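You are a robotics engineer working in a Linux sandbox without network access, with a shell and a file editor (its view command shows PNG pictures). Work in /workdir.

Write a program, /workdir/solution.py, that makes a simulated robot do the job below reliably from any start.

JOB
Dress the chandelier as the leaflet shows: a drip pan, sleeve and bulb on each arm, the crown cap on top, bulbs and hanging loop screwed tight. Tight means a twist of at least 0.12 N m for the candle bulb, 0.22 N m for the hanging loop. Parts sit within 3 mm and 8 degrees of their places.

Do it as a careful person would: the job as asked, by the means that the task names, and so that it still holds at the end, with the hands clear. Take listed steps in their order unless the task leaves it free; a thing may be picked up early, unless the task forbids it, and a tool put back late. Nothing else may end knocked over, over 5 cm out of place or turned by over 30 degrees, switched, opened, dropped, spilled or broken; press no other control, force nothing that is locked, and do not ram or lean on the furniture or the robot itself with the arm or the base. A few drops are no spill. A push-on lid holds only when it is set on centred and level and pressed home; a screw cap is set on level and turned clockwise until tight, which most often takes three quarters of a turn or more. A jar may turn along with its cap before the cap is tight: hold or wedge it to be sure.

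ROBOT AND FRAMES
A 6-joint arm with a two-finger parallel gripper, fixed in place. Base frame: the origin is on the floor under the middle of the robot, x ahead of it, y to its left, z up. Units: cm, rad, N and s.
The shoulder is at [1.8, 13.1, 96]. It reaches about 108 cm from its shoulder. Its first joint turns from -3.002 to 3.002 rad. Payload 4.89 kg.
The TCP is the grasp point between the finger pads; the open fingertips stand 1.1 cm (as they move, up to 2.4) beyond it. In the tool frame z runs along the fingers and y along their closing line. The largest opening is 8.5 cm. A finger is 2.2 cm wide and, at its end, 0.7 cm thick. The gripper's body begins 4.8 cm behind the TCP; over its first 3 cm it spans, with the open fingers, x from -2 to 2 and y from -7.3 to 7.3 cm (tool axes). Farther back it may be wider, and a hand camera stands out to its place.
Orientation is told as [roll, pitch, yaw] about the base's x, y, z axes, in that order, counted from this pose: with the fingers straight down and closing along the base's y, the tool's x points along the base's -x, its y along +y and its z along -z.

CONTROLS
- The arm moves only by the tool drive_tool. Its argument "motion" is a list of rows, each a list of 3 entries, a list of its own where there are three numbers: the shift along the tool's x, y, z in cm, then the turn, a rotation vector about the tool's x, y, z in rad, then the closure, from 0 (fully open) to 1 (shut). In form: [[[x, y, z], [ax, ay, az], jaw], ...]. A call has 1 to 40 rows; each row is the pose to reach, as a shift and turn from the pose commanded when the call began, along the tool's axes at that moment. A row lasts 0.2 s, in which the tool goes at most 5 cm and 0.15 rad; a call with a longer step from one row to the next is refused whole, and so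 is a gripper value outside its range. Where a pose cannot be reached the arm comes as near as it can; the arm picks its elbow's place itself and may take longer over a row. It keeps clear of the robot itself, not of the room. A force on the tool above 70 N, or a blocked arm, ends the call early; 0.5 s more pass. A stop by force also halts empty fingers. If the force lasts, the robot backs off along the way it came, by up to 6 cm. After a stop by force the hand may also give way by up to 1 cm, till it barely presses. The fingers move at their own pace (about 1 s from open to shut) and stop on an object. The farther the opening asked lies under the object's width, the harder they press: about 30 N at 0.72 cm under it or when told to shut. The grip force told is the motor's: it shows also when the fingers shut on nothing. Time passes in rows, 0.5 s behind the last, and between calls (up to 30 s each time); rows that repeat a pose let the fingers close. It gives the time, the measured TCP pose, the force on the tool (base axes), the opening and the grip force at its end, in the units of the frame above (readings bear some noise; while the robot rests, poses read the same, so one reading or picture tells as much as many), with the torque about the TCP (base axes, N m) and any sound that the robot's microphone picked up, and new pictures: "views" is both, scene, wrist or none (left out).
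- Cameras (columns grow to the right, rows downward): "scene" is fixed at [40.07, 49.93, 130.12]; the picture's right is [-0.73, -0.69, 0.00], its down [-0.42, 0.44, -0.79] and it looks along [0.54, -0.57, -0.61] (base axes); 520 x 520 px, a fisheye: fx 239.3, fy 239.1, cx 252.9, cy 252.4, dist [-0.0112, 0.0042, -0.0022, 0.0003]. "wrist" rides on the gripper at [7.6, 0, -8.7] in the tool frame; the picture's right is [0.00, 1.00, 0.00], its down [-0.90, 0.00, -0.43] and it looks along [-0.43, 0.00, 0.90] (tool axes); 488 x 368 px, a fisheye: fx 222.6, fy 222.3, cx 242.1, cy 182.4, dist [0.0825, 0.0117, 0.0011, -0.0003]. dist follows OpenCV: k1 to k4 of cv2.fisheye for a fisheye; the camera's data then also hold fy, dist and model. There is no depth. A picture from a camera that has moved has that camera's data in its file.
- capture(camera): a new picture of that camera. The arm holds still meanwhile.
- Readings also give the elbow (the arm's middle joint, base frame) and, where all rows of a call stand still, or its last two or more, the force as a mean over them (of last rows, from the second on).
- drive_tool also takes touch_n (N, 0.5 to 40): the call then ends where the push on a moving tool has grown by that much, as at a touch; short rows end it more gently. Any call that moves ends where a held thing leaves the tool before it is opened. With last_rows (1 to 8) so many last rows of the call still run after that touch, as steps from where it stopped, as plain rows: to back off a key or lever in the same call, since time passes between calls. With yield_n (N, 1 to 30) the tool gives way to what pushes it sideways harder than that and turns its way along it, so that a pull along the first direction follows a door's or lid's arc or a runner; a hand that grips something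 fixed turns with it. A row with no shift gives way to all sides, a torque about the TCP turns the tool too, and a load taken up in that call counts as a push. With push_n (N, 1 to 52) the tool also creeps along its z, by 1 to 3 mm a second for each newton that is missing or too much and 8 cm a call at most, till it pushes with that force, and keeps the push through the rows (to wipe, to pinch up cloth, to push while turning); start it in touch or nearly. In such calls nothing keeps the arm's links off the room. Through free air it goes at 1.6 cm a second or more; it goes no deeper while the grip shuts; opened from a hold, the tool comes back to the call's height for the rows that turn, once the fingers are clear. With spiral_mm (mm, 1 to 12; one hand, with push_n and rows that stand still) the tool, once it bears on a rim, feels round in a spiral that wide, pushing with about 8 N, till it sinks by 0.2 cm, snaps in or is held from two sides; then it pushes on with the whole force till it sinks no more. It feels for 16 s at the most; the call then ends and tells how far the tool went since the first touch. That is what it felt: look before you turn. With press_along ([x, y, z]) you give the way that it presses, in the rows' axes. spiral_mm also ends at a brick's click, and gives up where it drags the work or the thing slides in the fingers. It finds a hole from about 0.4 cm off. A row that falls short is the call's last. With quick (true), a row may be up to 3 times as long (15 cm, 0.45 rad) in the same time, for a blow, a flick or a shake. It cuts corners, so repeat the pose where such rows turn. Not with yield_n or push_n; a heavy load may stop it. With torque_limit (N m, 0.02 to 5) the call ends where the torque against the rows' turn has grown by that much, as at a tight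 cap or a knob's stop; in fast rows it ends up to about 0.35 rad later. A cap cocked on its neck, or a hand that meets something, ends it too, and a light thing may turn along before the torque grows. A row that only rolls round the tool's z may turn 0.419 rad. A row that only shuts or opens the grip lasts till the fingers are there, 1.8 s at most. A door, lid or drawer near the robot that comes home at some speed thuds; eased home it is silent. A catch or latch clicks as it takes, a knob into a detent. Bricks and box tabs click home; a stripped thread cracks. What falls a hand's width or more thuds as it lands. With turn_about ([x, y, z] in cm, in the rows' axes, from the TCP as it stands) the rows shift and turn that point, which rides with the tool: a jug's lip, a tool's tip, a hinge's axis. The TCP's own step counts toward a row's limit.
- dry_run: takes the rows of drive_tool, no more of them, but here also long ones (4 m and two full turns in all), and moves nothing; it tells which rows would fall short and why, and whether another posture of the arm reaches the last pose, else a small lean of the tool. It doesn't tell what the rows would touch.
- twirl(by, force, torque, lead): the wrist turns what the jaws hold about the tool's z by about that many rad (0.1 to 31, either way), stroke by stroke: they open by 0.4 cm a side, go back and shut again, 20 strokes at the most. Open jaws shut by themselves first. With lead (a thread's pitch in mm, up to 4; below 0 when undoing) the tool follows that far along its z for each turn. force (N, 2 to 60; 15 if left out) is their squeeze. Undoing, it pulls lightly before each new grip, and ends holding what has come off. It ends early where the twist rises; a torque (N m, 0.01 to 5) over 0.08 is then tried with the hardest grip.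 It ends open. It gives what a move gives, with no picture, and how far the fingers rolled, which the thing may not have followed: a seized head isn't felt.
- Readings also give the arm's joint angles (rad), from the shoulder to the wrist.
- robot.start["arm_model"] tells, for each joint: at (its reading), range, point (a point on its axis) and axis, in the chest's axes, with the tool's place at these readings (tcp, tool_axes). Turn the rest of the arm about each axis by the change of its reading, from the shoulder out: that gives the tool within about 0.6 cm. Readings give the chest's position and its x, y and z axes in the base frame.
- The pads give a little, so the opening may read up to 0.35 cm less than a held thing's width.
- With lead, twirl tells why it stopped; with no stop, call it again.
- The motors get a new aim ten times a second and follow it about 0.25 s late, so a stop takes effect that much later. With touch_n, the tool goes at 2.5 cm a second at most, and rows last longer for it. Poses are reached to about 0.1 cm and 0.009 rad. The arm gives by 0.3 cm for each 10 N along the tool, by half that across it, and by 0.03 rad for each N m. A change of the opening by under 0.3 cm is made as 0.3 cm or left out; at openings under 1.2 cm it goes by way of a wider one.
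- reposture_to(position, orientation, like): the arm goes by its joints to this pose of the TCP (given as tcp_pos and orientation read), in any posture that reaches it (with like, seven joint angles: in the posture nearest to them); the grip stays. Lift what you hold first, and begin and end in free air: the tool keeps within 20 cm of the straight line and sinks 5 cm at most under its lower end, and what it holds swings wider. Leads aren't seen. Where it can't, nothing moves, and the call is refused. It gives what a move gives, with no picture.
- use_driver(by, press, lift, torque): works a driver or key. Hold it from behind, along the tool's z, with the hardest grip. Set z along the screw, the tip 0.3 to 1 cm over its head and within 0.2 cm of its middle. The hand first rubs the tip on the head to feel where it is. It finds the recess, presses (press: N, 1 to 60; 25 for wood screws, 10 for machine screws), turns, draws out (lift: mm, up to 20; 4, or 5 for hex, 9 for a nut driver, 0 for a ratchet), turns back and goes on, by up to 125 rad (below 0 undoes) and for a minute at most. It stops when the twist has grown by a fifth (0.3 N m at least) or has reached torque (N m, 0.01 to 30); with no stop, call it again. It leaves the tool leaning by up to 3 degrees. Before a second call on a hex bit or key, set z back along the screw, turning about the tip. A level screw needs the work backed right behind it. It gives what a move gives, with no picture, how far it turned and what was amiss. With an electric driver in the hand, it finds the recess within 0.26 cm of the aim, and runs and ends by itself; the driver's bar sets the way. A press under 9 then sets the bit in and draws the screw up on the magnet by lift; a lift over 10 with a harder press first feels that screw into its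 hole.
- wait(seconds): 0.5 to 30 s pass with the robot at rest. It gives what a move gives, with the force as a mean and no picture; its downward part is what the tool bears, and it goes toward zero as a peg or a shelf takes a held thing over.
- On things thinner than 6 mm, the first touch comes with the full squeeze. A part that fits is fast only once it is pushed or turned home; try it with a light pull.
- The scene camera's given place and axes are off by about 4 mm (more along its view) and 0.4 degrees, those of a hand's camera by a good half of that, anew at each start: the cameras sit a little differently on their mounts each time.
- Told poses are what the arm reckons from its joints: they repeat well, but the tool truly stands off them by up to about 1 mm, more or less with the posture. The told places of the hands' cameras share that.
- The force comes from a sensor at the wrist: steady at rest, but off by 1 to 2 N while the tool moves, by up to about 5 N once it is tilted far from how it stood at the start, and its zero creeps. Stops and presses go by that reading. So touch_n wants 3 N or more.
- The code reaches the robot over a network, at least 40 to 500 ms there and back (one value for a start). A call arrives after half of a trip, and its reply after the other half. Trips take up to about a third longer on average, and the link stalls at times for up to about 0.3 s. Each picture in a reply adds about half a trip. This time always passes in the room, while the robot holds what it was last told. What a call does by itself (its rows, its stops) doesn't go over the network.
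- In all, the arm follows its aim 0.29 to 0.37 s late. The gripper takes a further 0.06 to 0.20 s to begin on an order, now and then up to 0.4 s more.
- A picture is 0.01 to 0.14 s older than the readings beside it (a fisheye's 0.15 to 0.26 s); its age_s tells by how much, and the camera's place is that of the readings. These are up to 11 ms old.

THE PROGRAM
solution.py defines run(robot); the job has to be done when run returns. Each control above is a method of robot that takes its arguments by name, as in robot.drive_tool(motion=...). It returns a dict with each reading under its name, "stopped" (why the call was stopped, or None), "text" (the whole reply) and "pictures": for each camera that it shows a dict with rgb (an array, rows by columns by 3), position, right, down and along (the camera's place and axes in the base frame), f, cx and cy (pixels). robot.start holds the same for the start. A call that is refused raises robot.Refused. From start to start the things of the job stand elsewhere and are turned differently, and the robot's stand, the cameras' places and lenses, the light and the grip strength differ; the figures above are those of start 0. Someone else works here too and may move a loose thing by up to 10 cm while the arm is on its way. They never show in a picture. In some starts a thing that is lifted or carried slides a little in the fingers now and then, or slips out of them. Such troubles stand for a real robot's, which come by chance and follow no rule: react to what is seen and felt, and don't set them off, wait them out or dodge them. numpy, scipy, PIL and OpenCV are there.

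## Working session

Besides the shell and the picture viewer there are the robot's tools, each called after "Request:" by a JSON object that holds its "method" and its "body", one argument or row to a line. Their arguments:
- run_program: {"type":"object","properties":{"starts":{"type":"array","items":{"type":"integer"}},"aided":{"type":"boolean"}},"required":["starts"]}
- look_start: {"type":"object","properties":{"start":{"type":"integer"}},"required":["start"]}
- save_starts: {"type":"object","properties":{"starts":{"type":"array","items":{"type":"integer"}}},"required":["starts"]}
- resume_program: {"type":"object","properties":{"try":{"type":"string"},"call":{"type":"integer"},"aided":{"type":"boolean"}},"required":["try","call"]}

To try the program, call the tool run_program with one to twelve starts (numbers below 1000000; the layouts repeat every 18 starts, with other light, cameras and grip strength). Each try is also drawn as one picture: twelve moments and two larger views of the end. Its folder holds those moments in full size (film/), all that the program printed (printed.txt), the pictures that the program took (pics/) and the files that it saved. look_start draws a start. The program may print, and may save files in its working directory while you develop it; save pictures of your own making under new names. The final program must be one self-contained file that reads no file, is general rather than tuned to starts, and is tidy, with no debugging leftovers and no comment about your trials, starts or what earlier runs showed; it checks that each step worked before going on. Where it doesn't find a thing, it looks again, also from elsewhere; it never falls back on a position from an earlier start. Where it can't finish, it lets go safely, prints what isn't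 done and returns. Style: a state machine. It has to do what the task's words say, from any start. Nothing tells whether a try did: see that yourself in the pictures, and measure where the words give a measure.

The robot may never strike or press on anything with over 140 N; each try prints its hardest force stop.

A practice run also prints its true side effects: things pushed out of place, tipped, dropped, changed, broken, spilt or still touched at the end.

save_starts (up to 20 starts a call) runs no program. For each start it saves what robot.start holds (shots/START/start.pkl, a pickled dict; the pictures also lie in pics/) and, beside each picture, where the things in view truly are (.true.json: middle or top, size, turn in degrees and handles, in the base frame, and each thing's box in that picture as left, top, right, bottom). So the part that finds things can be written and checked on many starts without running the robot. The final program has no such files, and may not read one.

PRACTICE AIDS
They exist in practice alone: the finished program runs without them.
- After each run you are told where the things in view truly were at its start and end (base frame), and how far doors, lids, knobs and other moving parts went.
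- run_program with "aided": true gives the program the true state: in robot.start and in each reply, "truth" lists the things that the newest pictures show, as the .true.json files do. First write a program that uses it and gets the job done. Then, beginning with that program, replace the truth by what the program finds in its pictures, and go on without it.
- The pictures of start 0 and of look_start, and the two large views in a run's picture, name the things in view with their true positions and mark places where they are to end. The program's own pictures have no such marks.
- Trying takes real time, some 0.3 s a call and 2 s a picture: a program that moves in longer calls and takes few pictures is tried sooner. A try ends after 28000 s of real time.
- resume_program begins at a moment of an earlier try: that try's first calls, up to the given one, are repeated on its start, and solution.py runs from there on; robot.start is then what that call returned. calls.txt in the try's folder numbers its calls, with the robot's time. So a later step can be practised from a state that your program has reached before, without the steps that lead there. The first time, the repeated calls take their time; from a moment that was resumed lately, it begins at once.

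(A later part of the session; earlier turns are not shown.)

Request:
{"method": "run_program", "body": {
  "starts": [122,14,32,50,68,86],
  "aided": true
}}

```text
start 122: the program ran to its end; ended at 342 s after 93 calls; force stops 0; side effects: none; picture: runs/041_start122/film.png
truly, at the start (base frame, cm): drip pan middle [76.5, 14.6, 74.8], turned -111.0 degrees; candle sleeve middle [78.1, 3.0, 78.7], turned -136.0 degrees; drip pan middle [90.6, 20.7, 74.8], turned 123.0 degrees; candle sleeve middle [96.0, -6.0, 77.5], turned -53.0 degrees; drip pan middle [85.0, -5.9, 74.8], turned 176.0 degrees; candle sleeve middle [92.4, -19.0, 78.3], turned -27.0 degrees; drip pan middle [68.4, -57.4, 74.8], turned -167.0 degrees; candle sleeve middle [83.0, -12.1, 77.5], turned 7.0 degrees; crown cap middle [70.0, -31.1, 74.7], turned -44.0 degrees; candle bulb middle [84.2, -36.1, 75.7], turned 79.0 degrees; candle bulb middle [94.2, -34.5, 75.7], turned -43.0 degrees; candle bulb middle [76.5, -26.1, 75.7], turned 138.0 degrees; candle bulb middle [77.7, -15.6, 75.7], turned 130.0 degrees; hanging loop middle [85.9, -54.8, 75.0], turned 78.0 degrees
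truly, at the end (base frame, cm): drip pan middle [76.5, 14.6, 74.8], turned -111.0 degrees; candle sleeve middle [78.1, 3.0, 78.7], turned -136.0 degrees; drip pan middle [90.6, 20.7, 74.8], turned 123.0 degrees; candle sleeve middle [96.0, -6.0, 77.5], turned -53.0 degrees; drip pan middle [85.0, -5.9, 74.8], turned 176.0 degrees; candle sleeve middle [82.5, 24.6, 77.5], turned -51.0 degrees; drip pan middle [68.4, -57.4, 74.8], turned -167.0 degrees; candle sleeve middle [83.0, -12.1, 77.5], turned 7.0 degrees; crown cap middle [70.0, -31.1, 74.7], turned -44.0 degrees; candle bulb middle [84.2, -36.1, 75.7], turned 79.0 degrees; candle bulb middle [94.2, -34.5, 75.7], turned -43.0 degrees; candle bulb middle [73.5, -20.4, 75.7], turned 98.0 degrees; candle bulb middle [83.2, -59.1, 75.7], turned 16.0 degrees; hanging loop middle [74.1, 27.7, 75.0], turned 99.0 degrees; peg board middle [79.0, 3.8, 75.3], turned -83.0 degrees; chandelier leaflet middle [111.9, 15.2, 87.3], turned -85.0 degrees
Not done: a drip pan is not on.
Not done: a drip pan is not on.
Not done: a drip pan is not on.
Not done: a drip pan is not on.
Not done: a candle sleeve is not on.
Not done: a candle sleeve is not on.
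Not done: a candle sleeve is not on.
Not done: a candle sleeve is not on.
Not done: a candle bulb is not on.
Not done: a candle bulb is not on.
Not done: a candle bulb is not on.
Not done: a candle bulb is not on.
Not done: a crown cap is not on.
Not done: a hanging loop is not on.

start 14: the program ran to its end; ended at 454 s after 112 calls; force stops 0; side effects: none; picture: runs/041_start14/film.png
truly, at the start (base frame, cm): drip pan middle [76.5, 14.6, 74.8], turned -111.0 degrees; candle sleeve middle [78.1, 3.0, 78.7], turned -136.0 degrees; drip pan middle [90.6, 20.7, 74.8], turned 123.0 degrees; candle sleeve middle [96.0, -6.0, 77.5], turned -53.0 degrees; drip pan middle [85.0, -5.9, 74.8], turned 176.0 degrees; candle sleeve middle [92.4, -19.0, 78.3], turned -27.0 degrees; drip pan middle [68.4, -57.4, 74.8], turned -167.0 degrees; candle sleeve middle [83.0, -12.1, 77.5], turned 7.0 degrees; crown cap middle [70.0, -31.1, 74.7], turned -44.0 degrees; candle bulb middle [84.2, -36.1, 75.7], turned 79.0 degrees; candle bulb middle [94.2, -34.5, 75.7], turned -43.0 degrees; candle bulb middle [76.5, -26.1, 75.7], turned 138.0 degrees; candle bulb middle [77.7, -15.6, 75.7], turned 130.0 degrees; hanging loop middle [85.9, -54.8, 75.0], turned 78.0 degrees
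truly, at the end (base frame, cm): drip pan middle [76.5, 14.6, 74.8], turned -111.0 degrees; candle sleeve middle [78.1, 3.0, 78.7], turned -136.0 degrees; drip pan middle [90.6, 20.7, 74.8], turned 123.0 degrees; candle sleeve middle [96.0, -6.0, 77.5], turned -53.0 degrees; drip pan middle [85.0, -5.9, 74.8], turned 176.0 degrees; candle sleeve middle [92.4, -19.0, 78.3], turned -27.0 degrees; drip pan middle [68.4, -57.4, 74.8], turned -167.0 degrees; candle sleeve middle [83.0, -12.1, 77.5], turned 7.0 degrees; crown cap middle [70.0, -31.1, 74.7], turned -44.0 degrees; candle bulb middle [74.1, -20.3, 75.7], turned 79.0 degrees; candle bulb middle [94.2, -34.5, 75.7], turned -43.0 degrees; candle bulb middle [76.5, -26.1, 75.7], turned 138.0 degrees; candle bulb middle [77.7, -15.6, 75.7], turned 130.0 degrees; hanging loop middle [73.7, 27.8, 75.0], turned 99.0 degrees
approach: the fingers touched something on the way to the candle bulb
Not done: a drip pan is not on.
Not done: a drip pan is not on.
Not done: a drip pan is not on.
Not done: a drip pan is not on.
Not done: a candle sleeve is not on.
Not done: a candle sleeve is not on.
Not done: a candle sleeve is not on.
Not done: a candle sleeve is not on.
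Not done: a candle bulb is not on.
Not done: a candle bulb is not on.
Not done: a candle bulb is not on.
Not done: a candle bulb is not on.
Not done: a crown cap is not on.
Not done: a hanging loop is not on.

start 32: the program ran to its end; ended at 262 s after 71 calls; force stops 0; side effects: none; picture: runs/041_start32/film.png
truly, at the start (base frame, cm): drip pan middle [76.5, 14.6, 74.8], turned -111.0 degrees; candle sleeve middle [78.1, 3.0, 78.7], turned -136.0 degrees; drip pan middle [90.6, 20.7, 74.8], turned 123.0 degrees; candle sleeve middle [96.0, -6.0, 77.5], turned -53.0 degrees; drip pan middle [85.0, -5.9, 74.8], turned 176.0 degrees; candle sleeve middle [92.4, -19.0, 78.3], turned -27.0 degrees; drip pan middle [68.4, -57.4, 74.8], turned -167.0 degrees; candle sleeve middle [83.0, -12.1, 77.5], turned 7.0 degrees; crown cap middle [70.0, -31.1, 74.7], turned -44.0 degrees; candle bulb middle [84.2, -36.1, 75.7], turned 79.0 degrees; candle bulb middle [94.2, -34.5, 75.7], turned -43.0 degrees; candle bulb middle [76.5, -26.1, 75.7], turned 138.0 degrees; candle bulb middle [77.7, -15.6, 75.7], turned 130.0 degrees; hanging loop middle [85.9, -54.8, 75.0], turned 78.0 degrees
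truly, at the end (base frame, cm): drip pan middle [76.5, 14.6, 74.8], turned -111.0 degrees; candle sleeve middle [78.1, 3.0, 78.7], turned -136.0 degrees; drip pan middle [90.6, 20.7, 74.8], turned 123.0 degrees; candle sleeve middle [96.0, -6.0, 77.5], turned -53.0 degrees; drip pan middle [85.0, -5.9, 74.8], turned 176.0 degrees; candle sleeve middle [92.4, -19.0, 78.3], turned -27.0 degrees; drip pan middle [68.4, -57.4, 74.8], turned -167.0 degrees; candle sleeve middle [83.0, -12.1, 77.5], turned 7.0 degrees; crown cap middle [70.0, -31.1, 74.7], turned -44.0 degrees; candle bulb middle [84.2, -36.1, 75.7], turned 79.0 degrees; candle bulb middle [94.2, -34.5, 75.7], turned -43.0 degrees; candle bulb middle [73.9, 28.1, 75.7], turned 78.0 degrees; candle bulb middle [73.0, -20.3, 75.7], turned -137.0 degrees; hanging loop middle [83.0, -58.9, 75.0], turned 78.0 degrees
set_down: the candle bulb is not where it was laid
Not done: a drip pan is not on.
Not done: a drip pan is not on.
Not done: a drip pan is not on.
Not done: a drip pan is not on.
Not done: a candle sleeve is not on.
Not done: a candle sleeve is not on.
Not done: a candle sleeve is not on.
Not done: a candle sleeve is not on.
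Not done: a candle bulb is not on.
Not done: a candle bulb is not on.
Not done: a candle bulb is not on.
Not done: a candle bulb is not on.
Not done: a crown cap is not on.
Not done: a hanging loop is not on.

start 50: the program ran to its end; ended at 443 s after 121 calls; force stops 0; side effects: none; picture: runs/041_start50/film.png
truly, at the start (base frame, cm): drip pan middle [76.5, 14.6, 74.8], turned -111.0 degrees; candle sleeve middle [78.1, 3.0, 78.7], turned -136.0 degrees; drip pan middle [90.6, 20.7, 74.8], turned 123.0 degrees; candle sleeve middle [96.0, -6.0, 77.5], turned -53.0 degrees; drip pan middle [85.0, -5.9, 74.8], turned 176.0 degrees; candle sleeve middle [92.4, -19.0, 78.3], turned -27.0 degrees; drip pan middle [68.4, -57.4, 74.8], turned -167.0 degrees; candle sleeve middle [83.0, -12.1, 77.5], turned 7.0 degrees; crown cap middle [70.0, -31.1, 74.7], turned -44.0 degrees; candle bulb middle [84.2, -36.1, 75.7], turned 79.0 degrees; candle bulb middle [94.2, -34.5, 75.7], turned -43.0 degrees; candle bulb middle [76.5, -26.1, 75.7], turned 138.0 degrees; candle bulb middle [77.7, -15.6, 75.7], turned 130.0 degrees; hanging loop middle [85.9, -54.8, 75.0], turned 78.0 degrees
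truly, at the end (base frame, cm): drip pan middle [76.5, 14.6, 74.8], turned -111.0 degrees; candle sleeve middle [78.1, 3.0, 78.7], turned -136.0 degrees; drip pan middle [90.6, 20.7, 74.8], turned 123.0 degrees; candle sleeve middle [96.0, -6.0, 77.5], turned -53.0 degrees; drip pan middle [85.0, -5.9, 74.8], turned 176.0 degrees; candle sleeve middle [92.4, -19.0, 78.3], turned -27.0 degrees; drip pan middle [68.4, -57.4, 74.8], turned -167.0 degrees; candle sleeve middle [83.0, -12.1, 77.5], turned 7.0 degrees; crown cap middle [70.0, -31.1, 74.7], turned -44.0 degrees; candle bulb middle [74.3, -4.6, 75.7], turned 79.0 degrees; candle bulb middle [94.2, -34.5, 75.7], turned -43.0 degrees; candle bulb middle [73.8, -23.1, 75.7], turned 39.0 degrees; candle bulb middle [77.7, -15.2, 75.7], turned -136.0 degrees; hanging loop middle [73.5, 27.7, 75.0], turned 98.0 degrees
grip: the fingers missed the candle bulb
Not done: a drip pan is not on.
Not done: a drip pan is not on.
Not done: a drip pan is not on.
Not done: a drip pan is not on.
Not done: a candle sleeve is not on.
Not done: a candle sleeve is not on.
Not done: a candle sleeve is not on.
Not done: a candle sleeve is not on.
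Not done: a candle bulb is not on.
Not done: a candle bulb is not on.
Not done: a candle bulb is not on.
Not done: a candle bulb is not on.
Not done: a crown cap is not on.
Not done: a hanging loop is not on.

start 68: the program ran to its end; ended at 170 s after 49 calls; force stops 0; side effects: none; picture: runs/041_start68/film.png
truly, at the start (base frame, cm): drip pan middle [76.5, 14.6, 74.8], turned -111.0 degrees; candle sleeve middle [78.1, 3.0, 78.7], turned -136.0 degrees; drip pan middle [90.6, 20.7, 74.8], turned 123.0 degrees; candle sleeve middle [96.0, -6.0, 77.5], turned -53.0 degrees; drip pan middle [85.0, -5.9, 74.8], turned 176.0 degrees; candle sleeve middle [92.4, -19.0, 78.3], turned -27.0 degrees; drip pan middle [68.4, -57.4, 74.8], turned -167.0 degrees; candle sleeve middle [83.0, -12.1, 77.5], turned 7.0 degrees; crown cap middle [70.0, -31.1, 74.7], turned -44.0 degrees; candle bulb middle [84.2, -36.1, 75.7], turned 79.0 degrees; candle bulb middle [94.2, -34.5, 75.7], turned -43.0 degrees; candle bulb middle [76.5, -26.1, 75.7], turned 138.0 degrees; candle bulb middle [77.7, -15.6, 75.7], turned 130.0 degrees; hanging loop middle [85.9, -54.8, 75.0], turned 78.0 degrees
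truly, at the end (base frame, cm): drip pan middle [76.5, 14.6, 74.8], turned -111.0 degrees; candle sleeve middle [78.1, 3.0, 78.7], turned -136.0 degrees; drip pan middle [90.6, 20.7, 74.8], turned 123.0 degrees; candle sleeve middle [96.0, -6.0, 77.5], turned -53.0 degrees; drip pan middle [85.0, -5.9, 74.8], turned 176.0 degrees; candle sleeve middle [92.4, -19.0, 78.3], turned -27.0 degrees; drip pan middle [68.4, -57.4, 74.8], turned -167.0 degrees; candle sleeve middle [83.0, -12.1, 77.5], turned 7.0 degrees; crown cap middle [70.0, -31.1, 74.7], turned -44.0 degrees; candle bulb middle [84.2, -36.1, 75.7], turned 79.0 degrees; candle bulb middle [94.2, -34.5, 75.7], turned -43.0 degrees; candle bulb middle [71.8, -23.2, 75.7], turned -39.0 degrees; candle bulb middle [77.7, -15.6, 75.7], turned 130.0 degrees; hanging loop middle [73.6, 27.7, 75.0], turned 98.0 degrees
carry: stopped in row 16: the held thing left the tool; the commanded pose is now the measured one
Not done: a drip pan is not on.
Not done: a drip pan is not on.
Not done: a drip pan is not on.
Not done: a drip pan is not on.
Not done: a candle sleeve is not on.
Not done: a candle sleeve is not on.
Not done: a candle sleeve is not on.
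Not done: a candle sleeve is not on.
Not done: a candle bulb is not on.
Not done: a candle bulb is not on.
Not done: a candle bulb is not on.
Not done: a candle bulb is not on.
Not done: a crown cap is not on.
Not done: a hanging loop is not on.

start 86: the program ran to its end; ended at 382 s after 99 calls; force stops 0; side effects: none; picture: runs/041_start86/film.png
truly, at the start (base frame, cm): drip pan middle [76.5, 14.6, 74.8], turned -111.0 degrees; candle sleeve middle [78.1, 3.0, 78.7], turned -136.0 degrees; drip pan middle [90.6, 20.7, 74.8], turned 123.0 degrees; candle sleeve middle [96.0, -6.0, 77.5], turned -53.0 degrees; drip pan middle [85.0, -5.9, 74.8], turned 176.0 degrees; candle sleeve middle [92.4, -19.0, 78.3], turned -27.0 degrees; drip pan middle [68.4, -57.4, 74.8], turned -167.0 degrees; candle sleeve middle [83.0, -12.1, 77.5], turned 7.0 degrees; crown cap middle [70.0, -31.1, 74.7], turned -44.0 degrees; candle bulb middle [84.2, -36.1, 75.7], turned 79.0 degrees; candle bulb middle [94.2, -34.5, 75.7], turned -43.0 degrees; candle bulb middle [76.5, -26.1, 75.7], turned 138.0 degrees; candle bulb middle [77.7, -15.6, 75.7], turned 130.0 degrees; hanging loop middle [85.9, -54.8, 75.0], turned 78.0 degrees
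truly, at the end (base frame, cm): drip pan middle [76.5, 14.6, 74.8], turned -111.0 degrees; candle sleeve middle [78.1, 3.0, 78.7], turned -136.0 degrees; drip pan middle [90.6, 20.7, 74.8], turned 123.0 degrees; candle sleeve middle [79.7, 21.8, 77.5], turned -74.0 degrees; candle sleeve middle [83.0, -12.1, 77.5], turned 7.0 degrees; crown cap middle [70.0, -31.1, 74.7], turned -44.0 degrees; candle bulb middle [94.2, -34.5, 75.7], turned -43.0 degrees; candle bulb middle [73.8, -23.4, 75.7], turned 38.0 degrees; hanging loop middle [73.8, 27.6, 75.0], turned 98.0 degrees; peg board middle [79.0, 3.8, 75.3], turned -83.0 degrees; chandelier leaflet middle [111.9, 15.2, 87.3], turned -85.0 degrees; knob backplate middle [80.0, 58.5, 74.4], turned -90.0 degrees; cabinet knob middle [87.5, 58.5, 75.5], turned -90.0 degrees
Not done: a drip pan is not on.
Not done: a drip pan is not on.
Not done: a drip pan is not on.
Not done: a drip pan is not on.
Not done: a candle sleeve is not on.
Not done: a candle sleeve is not on.
Not done: a candle sleeve is not on.
Not done: a candle sleeve is not on.
Not done: a candle bulb is not on.
Not done: a candle bulb is not on.
Not done: a candle bulb is not on.
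Not done: a candle bulb is not on.
Not done: a crown cap is not on.
Not done: a hanging loop is not on.
```

```bash
cd /workdir; ls; ls runs | tail -20
```

```text
data
dev
pics
runs
shots
solution.py
start0
037_start118
037_start119
037_start120
037_start122
037_start123
037_start124
037_start125
037_start130
038_start122
038_start14
038_start32
038_start50
039_start123
040_start123
041_start122
041_start14
041_start32
041_start50
041_start68
041_start86
```

```bash
cd /workdir; for s in 14 50; do echo == $s; ls runs/041_start$s* ; tail -60 runs/041_start$s/log.txt; done
```

```text
== 14
calls.txt
film
film.png
log.txt
pics
printed.txt
rec.pkl
solution.py
   #68 n39 [ 74.89 -23.42 102.2 ] e [ 0.06  0.09 -0.08] [5 2 1] F [ 0.6  0.2 -0.3] T [-0.01  0.1   0.02] w 4.45 0.0 
   #69 n39 [ 81.92 -50.99  84.65] e [ 0.1   0.17 -0.17] [ 5 -1  1] F [1.2 1.3 0.4] T [-0.14  0.16 -0.01] w 4.45 0.0 
   #70 n5 [ 81.67 -53.61  82.47] e [ 0.07  0.2  -0.12] [ 8 -5 -3] F [1.2 2.3 0.7] T [-0.27  0.13 -0.09] w 4.45 0.0 
   near pic30 hanging loop match 0.93 seen 1.00 at [ 85.78 -54.64  75.  ] moved [ 0.01  0.03 -0.  ] [0.  0.  0.3] T[85.9, -54.8, 75.0] 78.0 103 d=[ 0.12 -0.16  0.  ]
   #72 n18 touch_ [ 83.29 -54.24  76.85] e [-0.04 -0.1  -0.  ] [-2  4  1] F [1.1 1.  0.5] T [-0.09  0.17 -0.02] w 4.45 0.1 
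== grip call 72 clock 276.4 hanging loop fitted 0 
   near pic31 hanging loop match 0.93 seen 1.00 at [ 85.75 -54.63  75.  ] moved [-0.03  0.01 -0.  ] [0. 0. 0.] T[85.9, -54.8, 75.0] 78.0 103 d=[ 0.15 -0.17  0.  ]
   #74 n3 touch_ [ 83.35 -54.12  76.83] e [ 0.05  0.01 -0.02] [-2  4  1] F [0.7 1.2 0.2] T [-0.11  0.09 -0.03] w 4.45 0.1 
   #75 n3 [ 83.34 -54.13  76.83] e [ 0.04 -0.   -0.02] [-2  2  1] F [0.7 1.4 0.4] T [-0.16  0.07 -0.03] w 2.6 18.8 
   #76 n14 touch_ [ 83.34 -54.1   82.85] e [ 0.04  0.03 -0.1 ] [-2  4  1] F [ 1.   1.  -0.4] T [-0.09  0.15 -0.04] w 2.6 19.9 
== carry call 76 clock 284.9 hanging loop fitted 0 
   #77 n39 [ 66.79 -42.7  104.85] e [-0.16 -0.06  0.  ] [0 0 0] F [ 1.3  0.8 -0.3] T [-0.06  0.19 -0.01] w 2.6 19.3 
   #78 n39 [75.12 17.21 97.9 ] e [-0.27 -0.01 -0.02] [-2 -3 -2] F [ 0.7  0.6 -0.2] T [-0.05  0.12  0.  ] w 2.56 18.6 
   #79 n8 [70.98 27.46 96.76] e [-0.27 -0.01 -0.04] [-2  0 -1] F [ 1.3  0.5 -0.2] T [-0.04  0.18  0.02] w 2.56 18.8 
   #80 n13 [71.05 27.44 82.81] e [-0.2  -0.03  0.01] [-2  0 -1] F [1.4 1.1 0.2] T [-0.1   0.22  0.01] w 2.56 19.0 
== set_down call 80 clock 308.9 hanging loop fitted 0 
   #81 n14 touch_ [71.06 27.48 77.8 ] e [-0.19  0.01 -0.  ] [-2  0 -1] F [ 0.7  0.8 -0.1] T [-0.06  0.12  0.  ] w 2.56 18.4 
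   #82 n14 touch_ [71.09 27.46 76.83] e [-0.16 -0.01  0.33] [-2  0 -1] F [0.9 1.2 1.4] T [-0.12  0.2   0.  ] w 2.56 18.9 row 14: the force on the tool changed by as much a
   #83 n3 [71.09 27.46 76.83] e [-0.16 -0.01 -0.  ] [-2  0 -1] F [0.9 1.1 1. ] T [-0.09  0.16  0.  ] w 4.2 0.0 
   #84 n15 touch_ [69.33 27.24 82.55] e [-0.2   0.01 -0.02] [-2  0 -1] F [ 1.2  1.  -0.4] T [-0.1   0.14 -0.01] w 4.2 0.1 
   near pic32 hanging loop match 0.83 seen 1.00 at [73.61 27.92 74.97] moved [0.08 0.16 0.  ] [-0.  0. -1.] T[73.7, 27.8, 75.0] 99.0 103 d=[ 0.09 -0.12  0.03]
== choose call 85 clock 322.6 hanging loop fitted 0 
== approach call 85 clock 322.6 candle bulb fitted 0 
   pick aside=True cost 1.3 h 0.3 w 1.3 pitch 80 open 3.1 at [ 84.17 -36.    75.73]
   #86 n3 [69.33 27.25 82.56] e [-0.2   0.02 -0.01] [-2  0 -1] F [ 1.   1.  -0.3] T [-0.11  0.12  0.  ] w 3.08 0.0 
   #87 n7 [69.32 27.24 89.55] e [-0.01 -0.01 -0.01] [0 0 0] F [0.7 1.2 0.2] T [-0.12  0.09 -0.02] w 3.08 0.0 
   #88 n39 [80.85 -6.89 97.55] e [-0.04 -0.02  0.06] [-2 -8  2] F [ 0.3  1.1 -0.2] T [-0.17  0.04  0.01] w 3.08 0.0 
   #89 n29 [ 73.61 -31.95 105.  ] e [-0.04 -0.    0.05] [-3 -3 -2] F [ 0.4 -0.4 -0.8] T [0.06 0.06 0.  ] w 3.08 0.0 
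   #90 n16 [ 80.95 -35.36  82.96] e [0.06 0.   0.01] [-3 -3 -2] F [ 0.3 -0.5  0.4] T [0.05 0.05 0.01] w 3.08 0.2 
   near pic33 candle bulb match 0.83 seen 1.00 at [ 84.18 -35.96  75.73] moved [-0.02  0.02  0.  ] [-0.  -0.   0.3] T[84.2, -36.1, 75.7] 79.0 90 d=[ 0.02 -0.14 -0.03]
   #92 n18 touch_ [ 79.86 -35.18  77.04] e [ 0.01 -0.04 -0.01] [ 6 -3  2] F [-0.1 -0.8  0.1] T [ 0.07 -0.02 -0.01] w 3.08 0.1 
== grip call 92 clock 352.5 candle bulb fitted 0 
   near pic34 candle bulb match 0.57 seen 0.54 at [ 84.08 -35.94  75.73] moved [-0.09  0.04  0.  ] [ 0.   0.  -0.2] T[84.2, -36.1, 75.7] 79.0 90 d=[ 0.12 -0.16 -0.03]
   #94 n3 touch_ [ 79.76 -35.06  77.06] e [0.   0.05 0.01] [-4  6  6] F [ 0.4 -0.6 -0.3] T [0.05 0.05 0.  ] w 3.08 0.1 
   #95 n3 [ 79.76 -35.06  77.05] e [0.   0.05 0.  ] [-5  5 -2] F [ 0.3 -0.1 -0.1] T [-0.03  0.02  0.01] w 1.12 18.3 
   #96 n14 touch_ [ 80.15 -35.07  82.63] e [-0.03  0.12  0.  ] [-2  6 -3] F [ 0.  -0.3 -0.4] T [ 0.01 -0.01 -0.01] w 1.12 18.2 
== carry call 96 clock 361.2 candle bulb fitted 0 
   #97 n6 [ 80.14 -35.09  89.73] e [-0.01 -0.02  0.1 ] [-2  0  0] F [-0.1 -0.4 -0.7] T [ 0.05  0.   -0.02] w 1.12 18.7 
   #98 n28 [ 69.33 -19.34 115.09] e [-0.08 -0.01  0.02] [1 2 0] F [ 0.3 -0.7 -0.8] T [0.08 0.07 0.  ] w 1.12 18.5 
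   #99 n26 [ 69.39 -19.37  83.02] e [-0.02 -0.04 -0.05] [-4 -6  8] F [ 0.1 -0.4 -0.1] T [ 0.02  0.   -0.03] w 1.12 18.5 
== set_down call 99 clock 376.3 candle bulb fitted 0 
   #100 n14 touch_ [ 69.42 -19.42  78.07] e [ 0.01 -0.09  0.  ] [-4 -6  8] F [-0.1 -0.6 -0.2] T [ 0.04 -0.03 -0.01] w 1.12 18.4 
   #101 n14 touch_ [ 69.41 -19.43  76.76] e [ 0.   -0.1  -0.01] [-7 -8  8] F [-0.2 -0.9  1. ] T [ 0.06 -0.01 -0.02] w 1.12 18.5 
   #102 n3 [ 69.41 -19.43  76.73] e [ 0.   -0.1  -0.04] [-6  1  8] F [ 0.4 -0.7  0.2] T [0.08 0.03 0.  ] w 2.93 0.0 
   #103 n14 touch_ [ 70.4  -19.53  82.67] e [-0.06 -0.03 -0.  ] [-6  1  8] F [ 0.3 -0.7 -0.7] T [0.08 0.02 0.01] w 2.93 0.0 
   near pic35 candle bulb match 0.78 seen 0.92 at [ 73.94 -20.2   75.75] moved [0.19 0.07 0.  ] [-0.  -0.  -0.3] T[74.1, -20.3, 75.7] 79.0 90 d=[ 0.16 -0.1  -0.05]
== choose call 104 clock 389.6 candle bulb fitted 0 
   cpu 10
== approach call 104 clock 389.6 candle bulb fitted 0 
   pick aside=True cost 9.5 h 0.3 w 1.3 pitch 94 open 2.0 at [ 77.69 -15.58  75.73]
   #105 n3 [ 70.4  -19.53  82.67] e [-0.06 -0.03 -0.  ] [-6  1  8] F [ 0.2 -0.6 -0.6] T [0.06 0.02 0.  ] w 1.99 0.1 
   #106 n25 [ 76.65 -24.08  93.82] e [-0.04 -0.14 -0.02] [ 6 -3 -9] F [ 0.8 -0.3  0.3] T [0.07 0.12 0.05] w 1.99 0.1 
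   near pic36 candle bulb match 0.87 seen 1.00 at [ 77.7  -15.56  75.73] moved [0.06 0.05 0.  ] [-0.  -0.   0.6] T[77.7, -15.6, 75.7] 130.0 90 d=[ 0.   -0.04 -0.03]
   #108 n39 touch_ [ 78.65 -21.51  85.01] e [-0.02  0.01  0.02] [-3 -3  1] F [ 1.1 -0.6  0.8] T [0.12 0.15 0.08] w 1.99 0.0 
   #109 n36 touch_ [ 80.05 -19.69  77.99] e [-0.14 -0.14  0.22] [ 13 -32  -8] F [-0.6  2.3  1.2] T [0.09 0.1  0.1 ] w 1.99 0.3 row 35: the force on the tool changed by as much a
!! MISHAP approach Mishap('the fingers touched something on the way to the candle bulb')
== finish call 109 clock 433.9 candle bulb fitted 0 
   #110 n33 touch_ [ 76.79 -23.7   92.08] e [ 0.16 -0.06  0.17] [-7  8  6] F [ 0.3 -0.1 -0.1] T [0.06 0.02 0.03] w 1.99 0.1 
   #111 n39 [ 50.28 -37.58 113.21] e [ 0.11 -0.06  0.07] [1 3 5] F [ 0.6  0.  -0.3] T [0.04 0.08 0.01] w 1.99 0.0 
   #112 n12 [ 41.89 -37.55 118.03] e [ 0.16 -0.16  0.12] [6 2 4] F [ 0.7  0.  -0.6] T [ 0.02  0.09 -0.01] w 1.99 0.1 
== 50
calls.txt
film
film.png
log.txt
pics
printed.txt
rec.pkl
solution.py
   #77 n3 [ 73.71 -29.31  76.58] e [ 0.01 -0.01  0.02] [ 0 -1  1] F [-0.6  0.7 -1.4] T [-0.07 -0.13 -0.2 ] w 2.81 20.1 
   #78 n30 touch_ [ 67.03 -36.79  85.45] e [ 0.03 -0.04  0.01] [ 0 -1  1] F [-0.4  1.2 -1.6] T [-0.11 -0.1  -0.22] w 2.81 20.0 
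== carry call 78 clock 276.8 candle bulb fitted 0 
   #79 n7 [ 67.03 -36.8   92.45] e [ 0.   -0.01  0.  ] [0 0 2] F [-1.3  0.8 -2.3] T [-0.02 -0.23 -0.26] w 2.81 19.5 
   #80 n39 [ 67.89 -26.78  87.1 ] e [0.01 0.03 0.03] [1 0 0] F [ 0.   0.1 -1.3] T [-0.03 -0.04 -0.04] w 2.81 19.7 
   #81 n39 [ 65.39 -19.41  93.8 ] e [ 0.04 -0.02  0.02] [ 3  5 -3] F [ 0.3 -0.8 -1.8] T [ 0.   -0.06  0.  ] w 2.81 19.3 
   #82 n10 [ 63.43 -17.41  96.63] e [ 0.01 -0.01  0.03] [ 5  2 -5] F [ 0.5 -0.6 -2.1] T [-0.07 -0.1  -0.03] w 2.75 18.9 
   #83 n21 [ 71.12 -19.66  82.62] e [0.05 0.06 0.02] [ 5  2 -5] F [ 0.2 -0.6 -1.9] T [-0.06 -0.1   0.  ] w 2.75 19.7 
== set_down call 83 clock 304.3 candle bulb fitted 0 
   #84 n14 touch_ [ 71.09 -19.63  77.65] e [0.02 0.09 0.05] [ 5  2 -5] F [ 0.1 -0.6 -1.8] T [-0.06 -0.1   0.01] w 2.75 19.1 
   #85 n14 touch_ [ 71.06 -19.67  76.57] e [-0.01  0.05  0.27] [-2 -4 -4] F [ 0.3 -0.3 -0.5] T [-0.12 -0.09 -0.02] w 2.75 19.0 row 14: the force on the tool changed by as much a
   #86 n3 [ 71.06 -19.67  76.57] e [-0.01  0.05  0.02] [ 0 -3 -5] F [ 0.3 -0.2 -1.5] T [-0.09 -0.07 -0.02] w 4.89 0.1 
   #87 n16 touch_ [ 69.17 -17.33  82.82] e [-0.06  0.04 -0.06] [ 0 -3 -5] F [ 0.  -0.7 -1.9] T [-0.07 -0.13  0.03] w 4.89 0.1 
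   near pic28 candle bulb match 0.91 seen 1.00 at [ 73.88 -23.15  75.75] moved [0.18 0.08 0.  ] [0.  0.  1.2] T[73.8, -23.1, 75.7] 39.0 90 d=[-0.08  0.05 -0.05]
== choose call 88 clock 317.4 candle bulb fitted 0 
== approach call 88 clock 317.4 candle bulb fitted 0 
   pick aside=True cost 1.3 h 0.3 w 1.3 pitch 80 open 3.1 at [ 84.26 -36.03  75.73]
   #89 n3 [ 69.2  -17.33  82.93] e [-0.03  0.04  0.05] [ 0 -3 -5] F [ 0.4 -0.6 -2. ] T [-0.09 -0.12 -0.02] w 3.08 0.0 
   #90 n15 [ 69.18 -17.32  96.93] e [-0.02  0.01 -0.  ] [0 0 0] F [-0.2 -0.7 -2.4] T [-0.12 -0.19  0.04] w 3.08 0.0 
   #91 n39 [ 77.88 -27.32  97.6 ] e [ 0.    0.02 -0.02] [ 1 -3 -4] F [ 0.2 -0.2 -1.7] T [-0.04  0.01 -0.02] w 3.08 0.0 
   #92 n38 [ 73.78 -31.96 104.91] e [ 0.04  0.02 -0.04] [ 2  1 -2] F [ 1.1  0.3 -0.8] T [-0.03  0.19  0.  ] w 3.08 0.1 
   #93 n16 [ 80.97 -35.35  82.92] e [-0.01  0.05 -0.03] [ 2  1 -2] F [ 0.1  0.  -0.3] T [0.02 0.02 0.02] w 3.08 0.1 
   near pic29 candle bulb match 0.81 seen 0.88 at [ 84.34 -35.99  75.73] moved [0.07 0.09 0.  ] [ 0.   0.  -0.6] T[84.2, -36.1, 75.7] 79.0 90 d=[-0.14 -0.11 -0.03]
   #95 n18 touch_ [ 80.03 -35.2   77.03] e [ 0.01 -0.09 -0.01] [2 1 2] F [ 0.  -0.1 -0.1] T [0.02 0.01 0.01] w 3.08 0.0 
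== grip call 95 clock 349.3 candle bulb fitted 0 
   near pic30 candle bulb match 0.52 seen 0.43 at [ 84.3  -35.97  75.73] moved [-0.06 -0.1   0.  ] [0.  0.  1.5] T[84.2, -36.1, 75.7] 79.0 90 d=[-0.1  -0.13 -0.03]
   #97 n3 [ 80.03 -35.2   77.03] e [ 0.01 -0.09 -0.01] [2 1 2] F [ 0.2  0.1 -0.2] T [-0.01  0.04  0.01] w 1.11 17.8 
   #98 n14 touch_ [ 80.43 -35.25  82.65] e [-0.01 -0.05  0.02] [2 1 2] F [ 0.3  0.2 -1.2] T [-0.02  0.08  0.  ] w 1.11 18.0 
== carry call 98 clock 355.8 candle bulb fitted 0 
   #99 n6 [ 80.44 -35.22  89.57] e [ 0.01  0.03 -0.08] [0 0 0] F [ 0.9 -0.6 -1.3] T [ 0.1   0.17 -0.01] w 1.11 18.1 
   #100 n39 [ 67.51  -9.54 111.59] e [-0.03  0.18 -0.16] [-2  1 -2] F [ 0.5 -0.3 -0.8] T [ 0.09  0.1  -0.01] w 1.11 18.5 
   #101 n11 [ 61.46  -3.75 114.78] e [-0.12  0.16 -0.27] [-6 -6  0] F [ 0.  -0.1 -1.2] T [ 0.04  0.03 -0.01] w 1.11 17.7 
   #102 n27 [69.57 -4.46 82.85] e [ 0.01  0.01 -0.2 ] [-6 -6  0] F [-0.1 -0.2 -1. ] T [0.04 0.02 0.  ] w 1.11 18.5 
== set_down call 102 clock 375.9 candle bulb fitted 0 
   #103 n14 touch_ [69.58 -4.45 77.86] e [ 0.02  0.02 -0.19] [-6 -6  0] F [ 1.  -0.2 -0.6] T [0.04 0.16 0.01] w 1.11 18.3 
   #104 n14 touch_ [69.63 -4.46 76.8 ] e [0.07 0.01 0.05] [ -8 -11  -1] F [ 0.5  0.  -0.3] T [0.01 0.1  0.  ] w 1.11 18.4 row 14: the force on the tool changed by as much a
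   #105 n3 [69.63 -4.46 76.8 ] e [0.07 0.01 0.  ] [-8 -9 -1] F [ 0.4 -0.1 -0.1] T [ 0.03  0.07 -0.01] w 2.89 0.1 
   #106 n22 touch_ [71.23 -4.73 86.66] e [-0.04  0.11  0.02] [-8 -9 -1] F [ 0.1  0.1 -1.3] T [ 0.01  0.05 -0.01] w 2.89 0.1 
   near pic31 candle bulb match 0.77 seen 0.96 at [74.21 -4.56 75.75] moved [0.31 0.75 0.  ] [-0.  0. -1.] T[74.3, -4.6, 75.7] 79.0 90 d=[ 0.09 -0.04 -0.05]
== choose call 107 clock 390.1 candle bulb fitted 0 
   cpu 8
== approach call 107 clock 390.1 candle bulb fitted 0 
   pick aside=True cost 6.3 h 0.3 w 1.3 pitch 90 open 3.1 at [ 77.79 -15.65  75.73]
   #108 n3 [71.23 -4.73 86.66] e [-0.04  0.11  0.02] [-8 -9 -1] F [ 0.2  0.2 -1.5] T [ 0.    0.07 -0.01] w 3.21 0.0 
   #109 n7 [71.26 -4.77 93.63] e [ 0.03 -0.04 -0.03] [0 0 0] F [ 0.9 -0.1 -0.6] T [ 0.03  0.15 -0.01] w 3.21 0.3 
   #110 n31 [ 78.34 -21.    99.5 ] e [ 0.04 -0.1   0.02] [ 2 -3  3] F [ 0.1  0.7 -0.9] T [-0.12  0.02 -0.1 ] w 3.21 0.0 
   #111 n12 [ 78.29 -20.93  85.43] e [-0.01 -0.03 -0.05] [ 0 -1  1] F [-0.4  0.2 -1. ] T [-0.06 -0.07 -0.08] w 3.21 0.0 
   near pic32 candle bulb match 0.74 seen 0.77 at [ 77.89 -15.54  75.73] moved [0.12 0.1  0.  ] [0.  0.  0.1] T[77.7, -15.6, 75.7] 130.0 90 d=[-0.19 -0.06 -0.03]
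   #113 n24 touch_ [ 79.89 -19.56  77.77] e [-0.02  0.01  0.05] [ 0 -1  0] F [ 0.   0.3 -1. ] T [-0.06 -0.01 -0.06] w 3.21 0.0 
== grip call 113 clock 418.1 candle bulb fitted 0 
   near pic33 candle bulb match 0.68 seen 0.60 at [ 77.87 -15.64  75.73] moved [-0.04 -0.12  0.  ] [-0.  -0.  -0.3] T[77.7, -15.6, 75.7] 130.0 90 d=[-0.17  0.04 -0.03]
   #115 n3 touch_ [ 79.94 -19.72  77.69] e [ 0.07 -0.04 -0.03] [ 0 -1  3] F [-0.8  0.1 -1.5] T [-0.02 -0.15 -0.11] w 3.21 0.1 
   #116 n3 [ 79.94 -19.71  77.81] e [ 0.07 -0.03  0.09] [ 2 -4 -4] F [0.  0.8 2.1] T [ 0.   -0.04 -0.08] w 0.84 0.7 
   #117 n3 [ 79.88 -19.68  77.9 ] e [ 0.01 -0.    0.18] [ 2 -4 -4] F [-0.3  0.7  2. ] T [ 0.   -0.06 -0.09] w 0.49 0.8 row 3: the held thing left the tool; the commanded
!! MISHAP grip Mishap('the fingers missed the candle bulb')
== finish call 117 clock 424.3 candle bulb fitted 0 
   #118 n18 touch_ [ 78.36 -20.88  85.49] e [-0.02  0.03 -0.17] [-1  3  0] F [ 0.2  0.4 -1.9] T [-0.04 -0.04 -0.1 ] w 0.43 0.1 
   #119 n7 [ 78.38 -20.87  92.53] e [0.02 0.01 0.04] [0 0 0] F [-0.6  0.1 -1.8] T [-0.02 -0.14 -0.11] w 0.43 0.0 
   #120 n39 [ 51.85 -39.8  112.52] e [-0.08 -0.07 -0.02] [ 1 -2  0] F [ 0.1 -0.4 -1.7] T [ 0.04  0.   -0.03] w 0.43 0.1 
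   #121 n14 [ 41.06 -40.48 118.73] e [-0.09 -0.02 -0.04] [-2 -4  3] F [ 0.7 -0.6 -1.3] T [ 0.09  0.1  -0.01] w 0.43 0.1 
```

```bash
cd /workdir; for s in 14 32 50 122; do echo == 038 $s; grep -n -E "pick |MISHAP|== " runs/038_start$s/log.txt | grep -E "pick|MISHAP" ; echo == 041 $s; grep -n -E "pick |MISHAP" runs/041_start$s/log.txt; done; echo 86;  grep -n -E "pick |MISHAP" runs/041_start86/log.txt; echo 68;  grep -n -E "pick |MISHAP" runs/041_start68/log.txt
```

```text
== 038 14
43:   pick aside=True cost 0.9 h 0.7 w 2.6 pitch 120 open 4.4 at [ 85.81 -54.7   74.99]
67:   pick aside=True cost 4.4 h 7.2 w 3.3 pitch 40 open 5.1 at [ 76.44 -26.02  75.73]
95:   pick aside=True cost 6.3 h 0.3 w 1.3 pitch 91 open 3.1 at [ 77.7  -15.59  75.73]
121:   pick aside=True cost 6.4 h 6.0 w 2.5 pitch -3 open 3.2 at [ 92.33 -18.97  78.43]
== 041 14
43:   pick aside=True cost 0.9 h 0.7 w 2.6 pitch 120 open 4.4 at [ 85.79 -54.69  74.99]
68:   pick aside=True cost 1.3 h 0.3 w 1.3 pitch 80 open 3.1 at [ 84.17 -36.    75.73]
94:   pick aside=True cost 9.5 h 0.3 w 1.3 pitch 94 open 2.0 at [ 77.69 -15.58  75.73]
100:!! MISHAP approach Mishap('the fingers touched something on the way to the candle bulb')
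== 038 32
16:   pick aside=True cost 0.9 h 0.7 w 2.6 pitch 120 open 4.4 at [ 85.83 -54.76  74.99]
38:   pick aside=True cost 4.5 h 7.2 w 3.3 pitch 40 open 5.1 at [ 76.48 -25.99  75.73]
65:   pick aside=True cost 6.3 h 0.3 w 1.3 pitch 60 open 2.0 at [ 77.73 -15.6   75.73]
90:   pick aside=True cost 7.1 h 6.0 w 2.5 pitch -2 open 3.2 at [ 92.36 -18.96  78.38]
== 041 32
15:   pick aside=True cost 4.5 h 7.2 w 3.3 pitch 39 open 5.1 at [ 76.48 -26.01  75.73]
41:   pick aside=True cost 0.9 h 0.7 w 2.6 pitch 120 open 4.4 at [ 85.8  -54.77  74.99]
65:   pick aside=True cost 5.7 h 0.3 w 1.3 pitch 61 open 2.4 at [ 77.72 -15.6   75.73]
85:!! MISHAP set_down Mishap('the candle bulb is not where it was laid')
== 038 50
35:   pick aside=True cost 0.9 h 0.7 w 2.6 pitch 120 open 4.4 at [ 85.94 -54.72  74.99]
58:   pick aside=True cost 4.5 h 7.2 w 3.3 pitch 39 open 5.1 at [ 76.54 -26.06  75.73]
86:   pick aside=True cost 6.5 h 0.3 w 1.3 pitch 91 open 3.1 at [ 77.79 -15.65  75.73]
111:   pick aside=True cost 7.3 h 6.0 w 2.5 pitch -2 open 3.2 at [ 92.43 -19.    78.39]
== 041 50
35:   pick aside=True cost 0.9 h 0.7 w 2.6 pitch 120 open 4.4 at [ 85.92 -54.72  74.99]
57:   pick aside=True cost 4.4 h 7.2 w 3.3 pitch 40 open 5.1 at [ 76.55 -26.05  75.73]
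84:   pick aside=True cost 1.3 h 0.3 w 1.3 pitch 80 open 3.1 at [ 84.26 -36.03  75.73]
110:   pick aside=True cost 6.3 h 0.3 w 1.3 pitch 90 open 3.1 at [ 77.79 -15.65  75.73]
122:!! MISHAP grip Mishap('the fingers missed the candle bulb')
== 038 122
16:   pick aside=True cost 0.9 h 0.7 w 2.6 pitch 120 open 4.4 at [ 85.78 -54.7   74.99]
39:   pick aside=True cost 4.4 h 7.2 w 3.3 pitch 40 open 5.1 at [ 76.44 -25.98  75.73]
67:   pick aside=True cost 6.3 h 0.3 w 1.3 pitch 90 open 3.1 at [ 77.7  -15.59  75.73]
93:   pick aside=True cost 6.8 h 6.0 w 2.5 pitch -3 open 3.2 at [ 92.32 -18.93  78.37]
101:!! MISHAP approach Mishap('the fingers touched something on the way to the candle sleeve')
== 041 122
16:   pick aside=True cost 0.9 h 0.7 w 2.6 pitch 120 open 4.4 at [ 85.75 -54.74  74.99]
39:   pick aside=True cost 5.7 h 0.3 w 1.3 pitch 61 open 2.4 at [ 77.68 -15.62  75.73]
66:   pick aside=True cost 4.4 h 7.2 w 3.3 pitch 39 open 5.1 at [ 76.42 -26.01  75.73]
92:   pick aside=True cost 7.0 h 6.0 w 2.5 pitch -2 open 3.2 at [ 92.29 -18.95  78.36]
86
19:   pick aside=True cost 0.9 h 0.7 w 2.6 pitch 120 open 4.4 at [ 85.8  -54.85  74.99]
42:   pick aside=True cost 4.4 h 7.2 w 3.3 pitch 39 open 5.1 at [ 76.48 -26.15  75.73]
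70:   pick aside=True cost 6.5 h 0.3 w 1.3 pitch 91 open 3.1 at [ 77.73 -15.76  75.73]
95:   pick aside=True cost 6.7 h 6.0 w 2.5 pitch -2 open 3.2 at [ 92.34 -19.11  78.38]
68
15:   pick aside=True cost 0.9 h 0.7 w 2.6 pitch 120 open 4.4 at [ 85.91 -54.87  74.99]
37:   pick aside=True cost 4.5 h 7.2 w 3.3 pitch 39 open 5.1 at [ 76.62 -26.17  75.73]
54:!! MISHAP carry Mishap('stopped in row 16: the held thing left the tool; the commanded pose is now the measured one')
```

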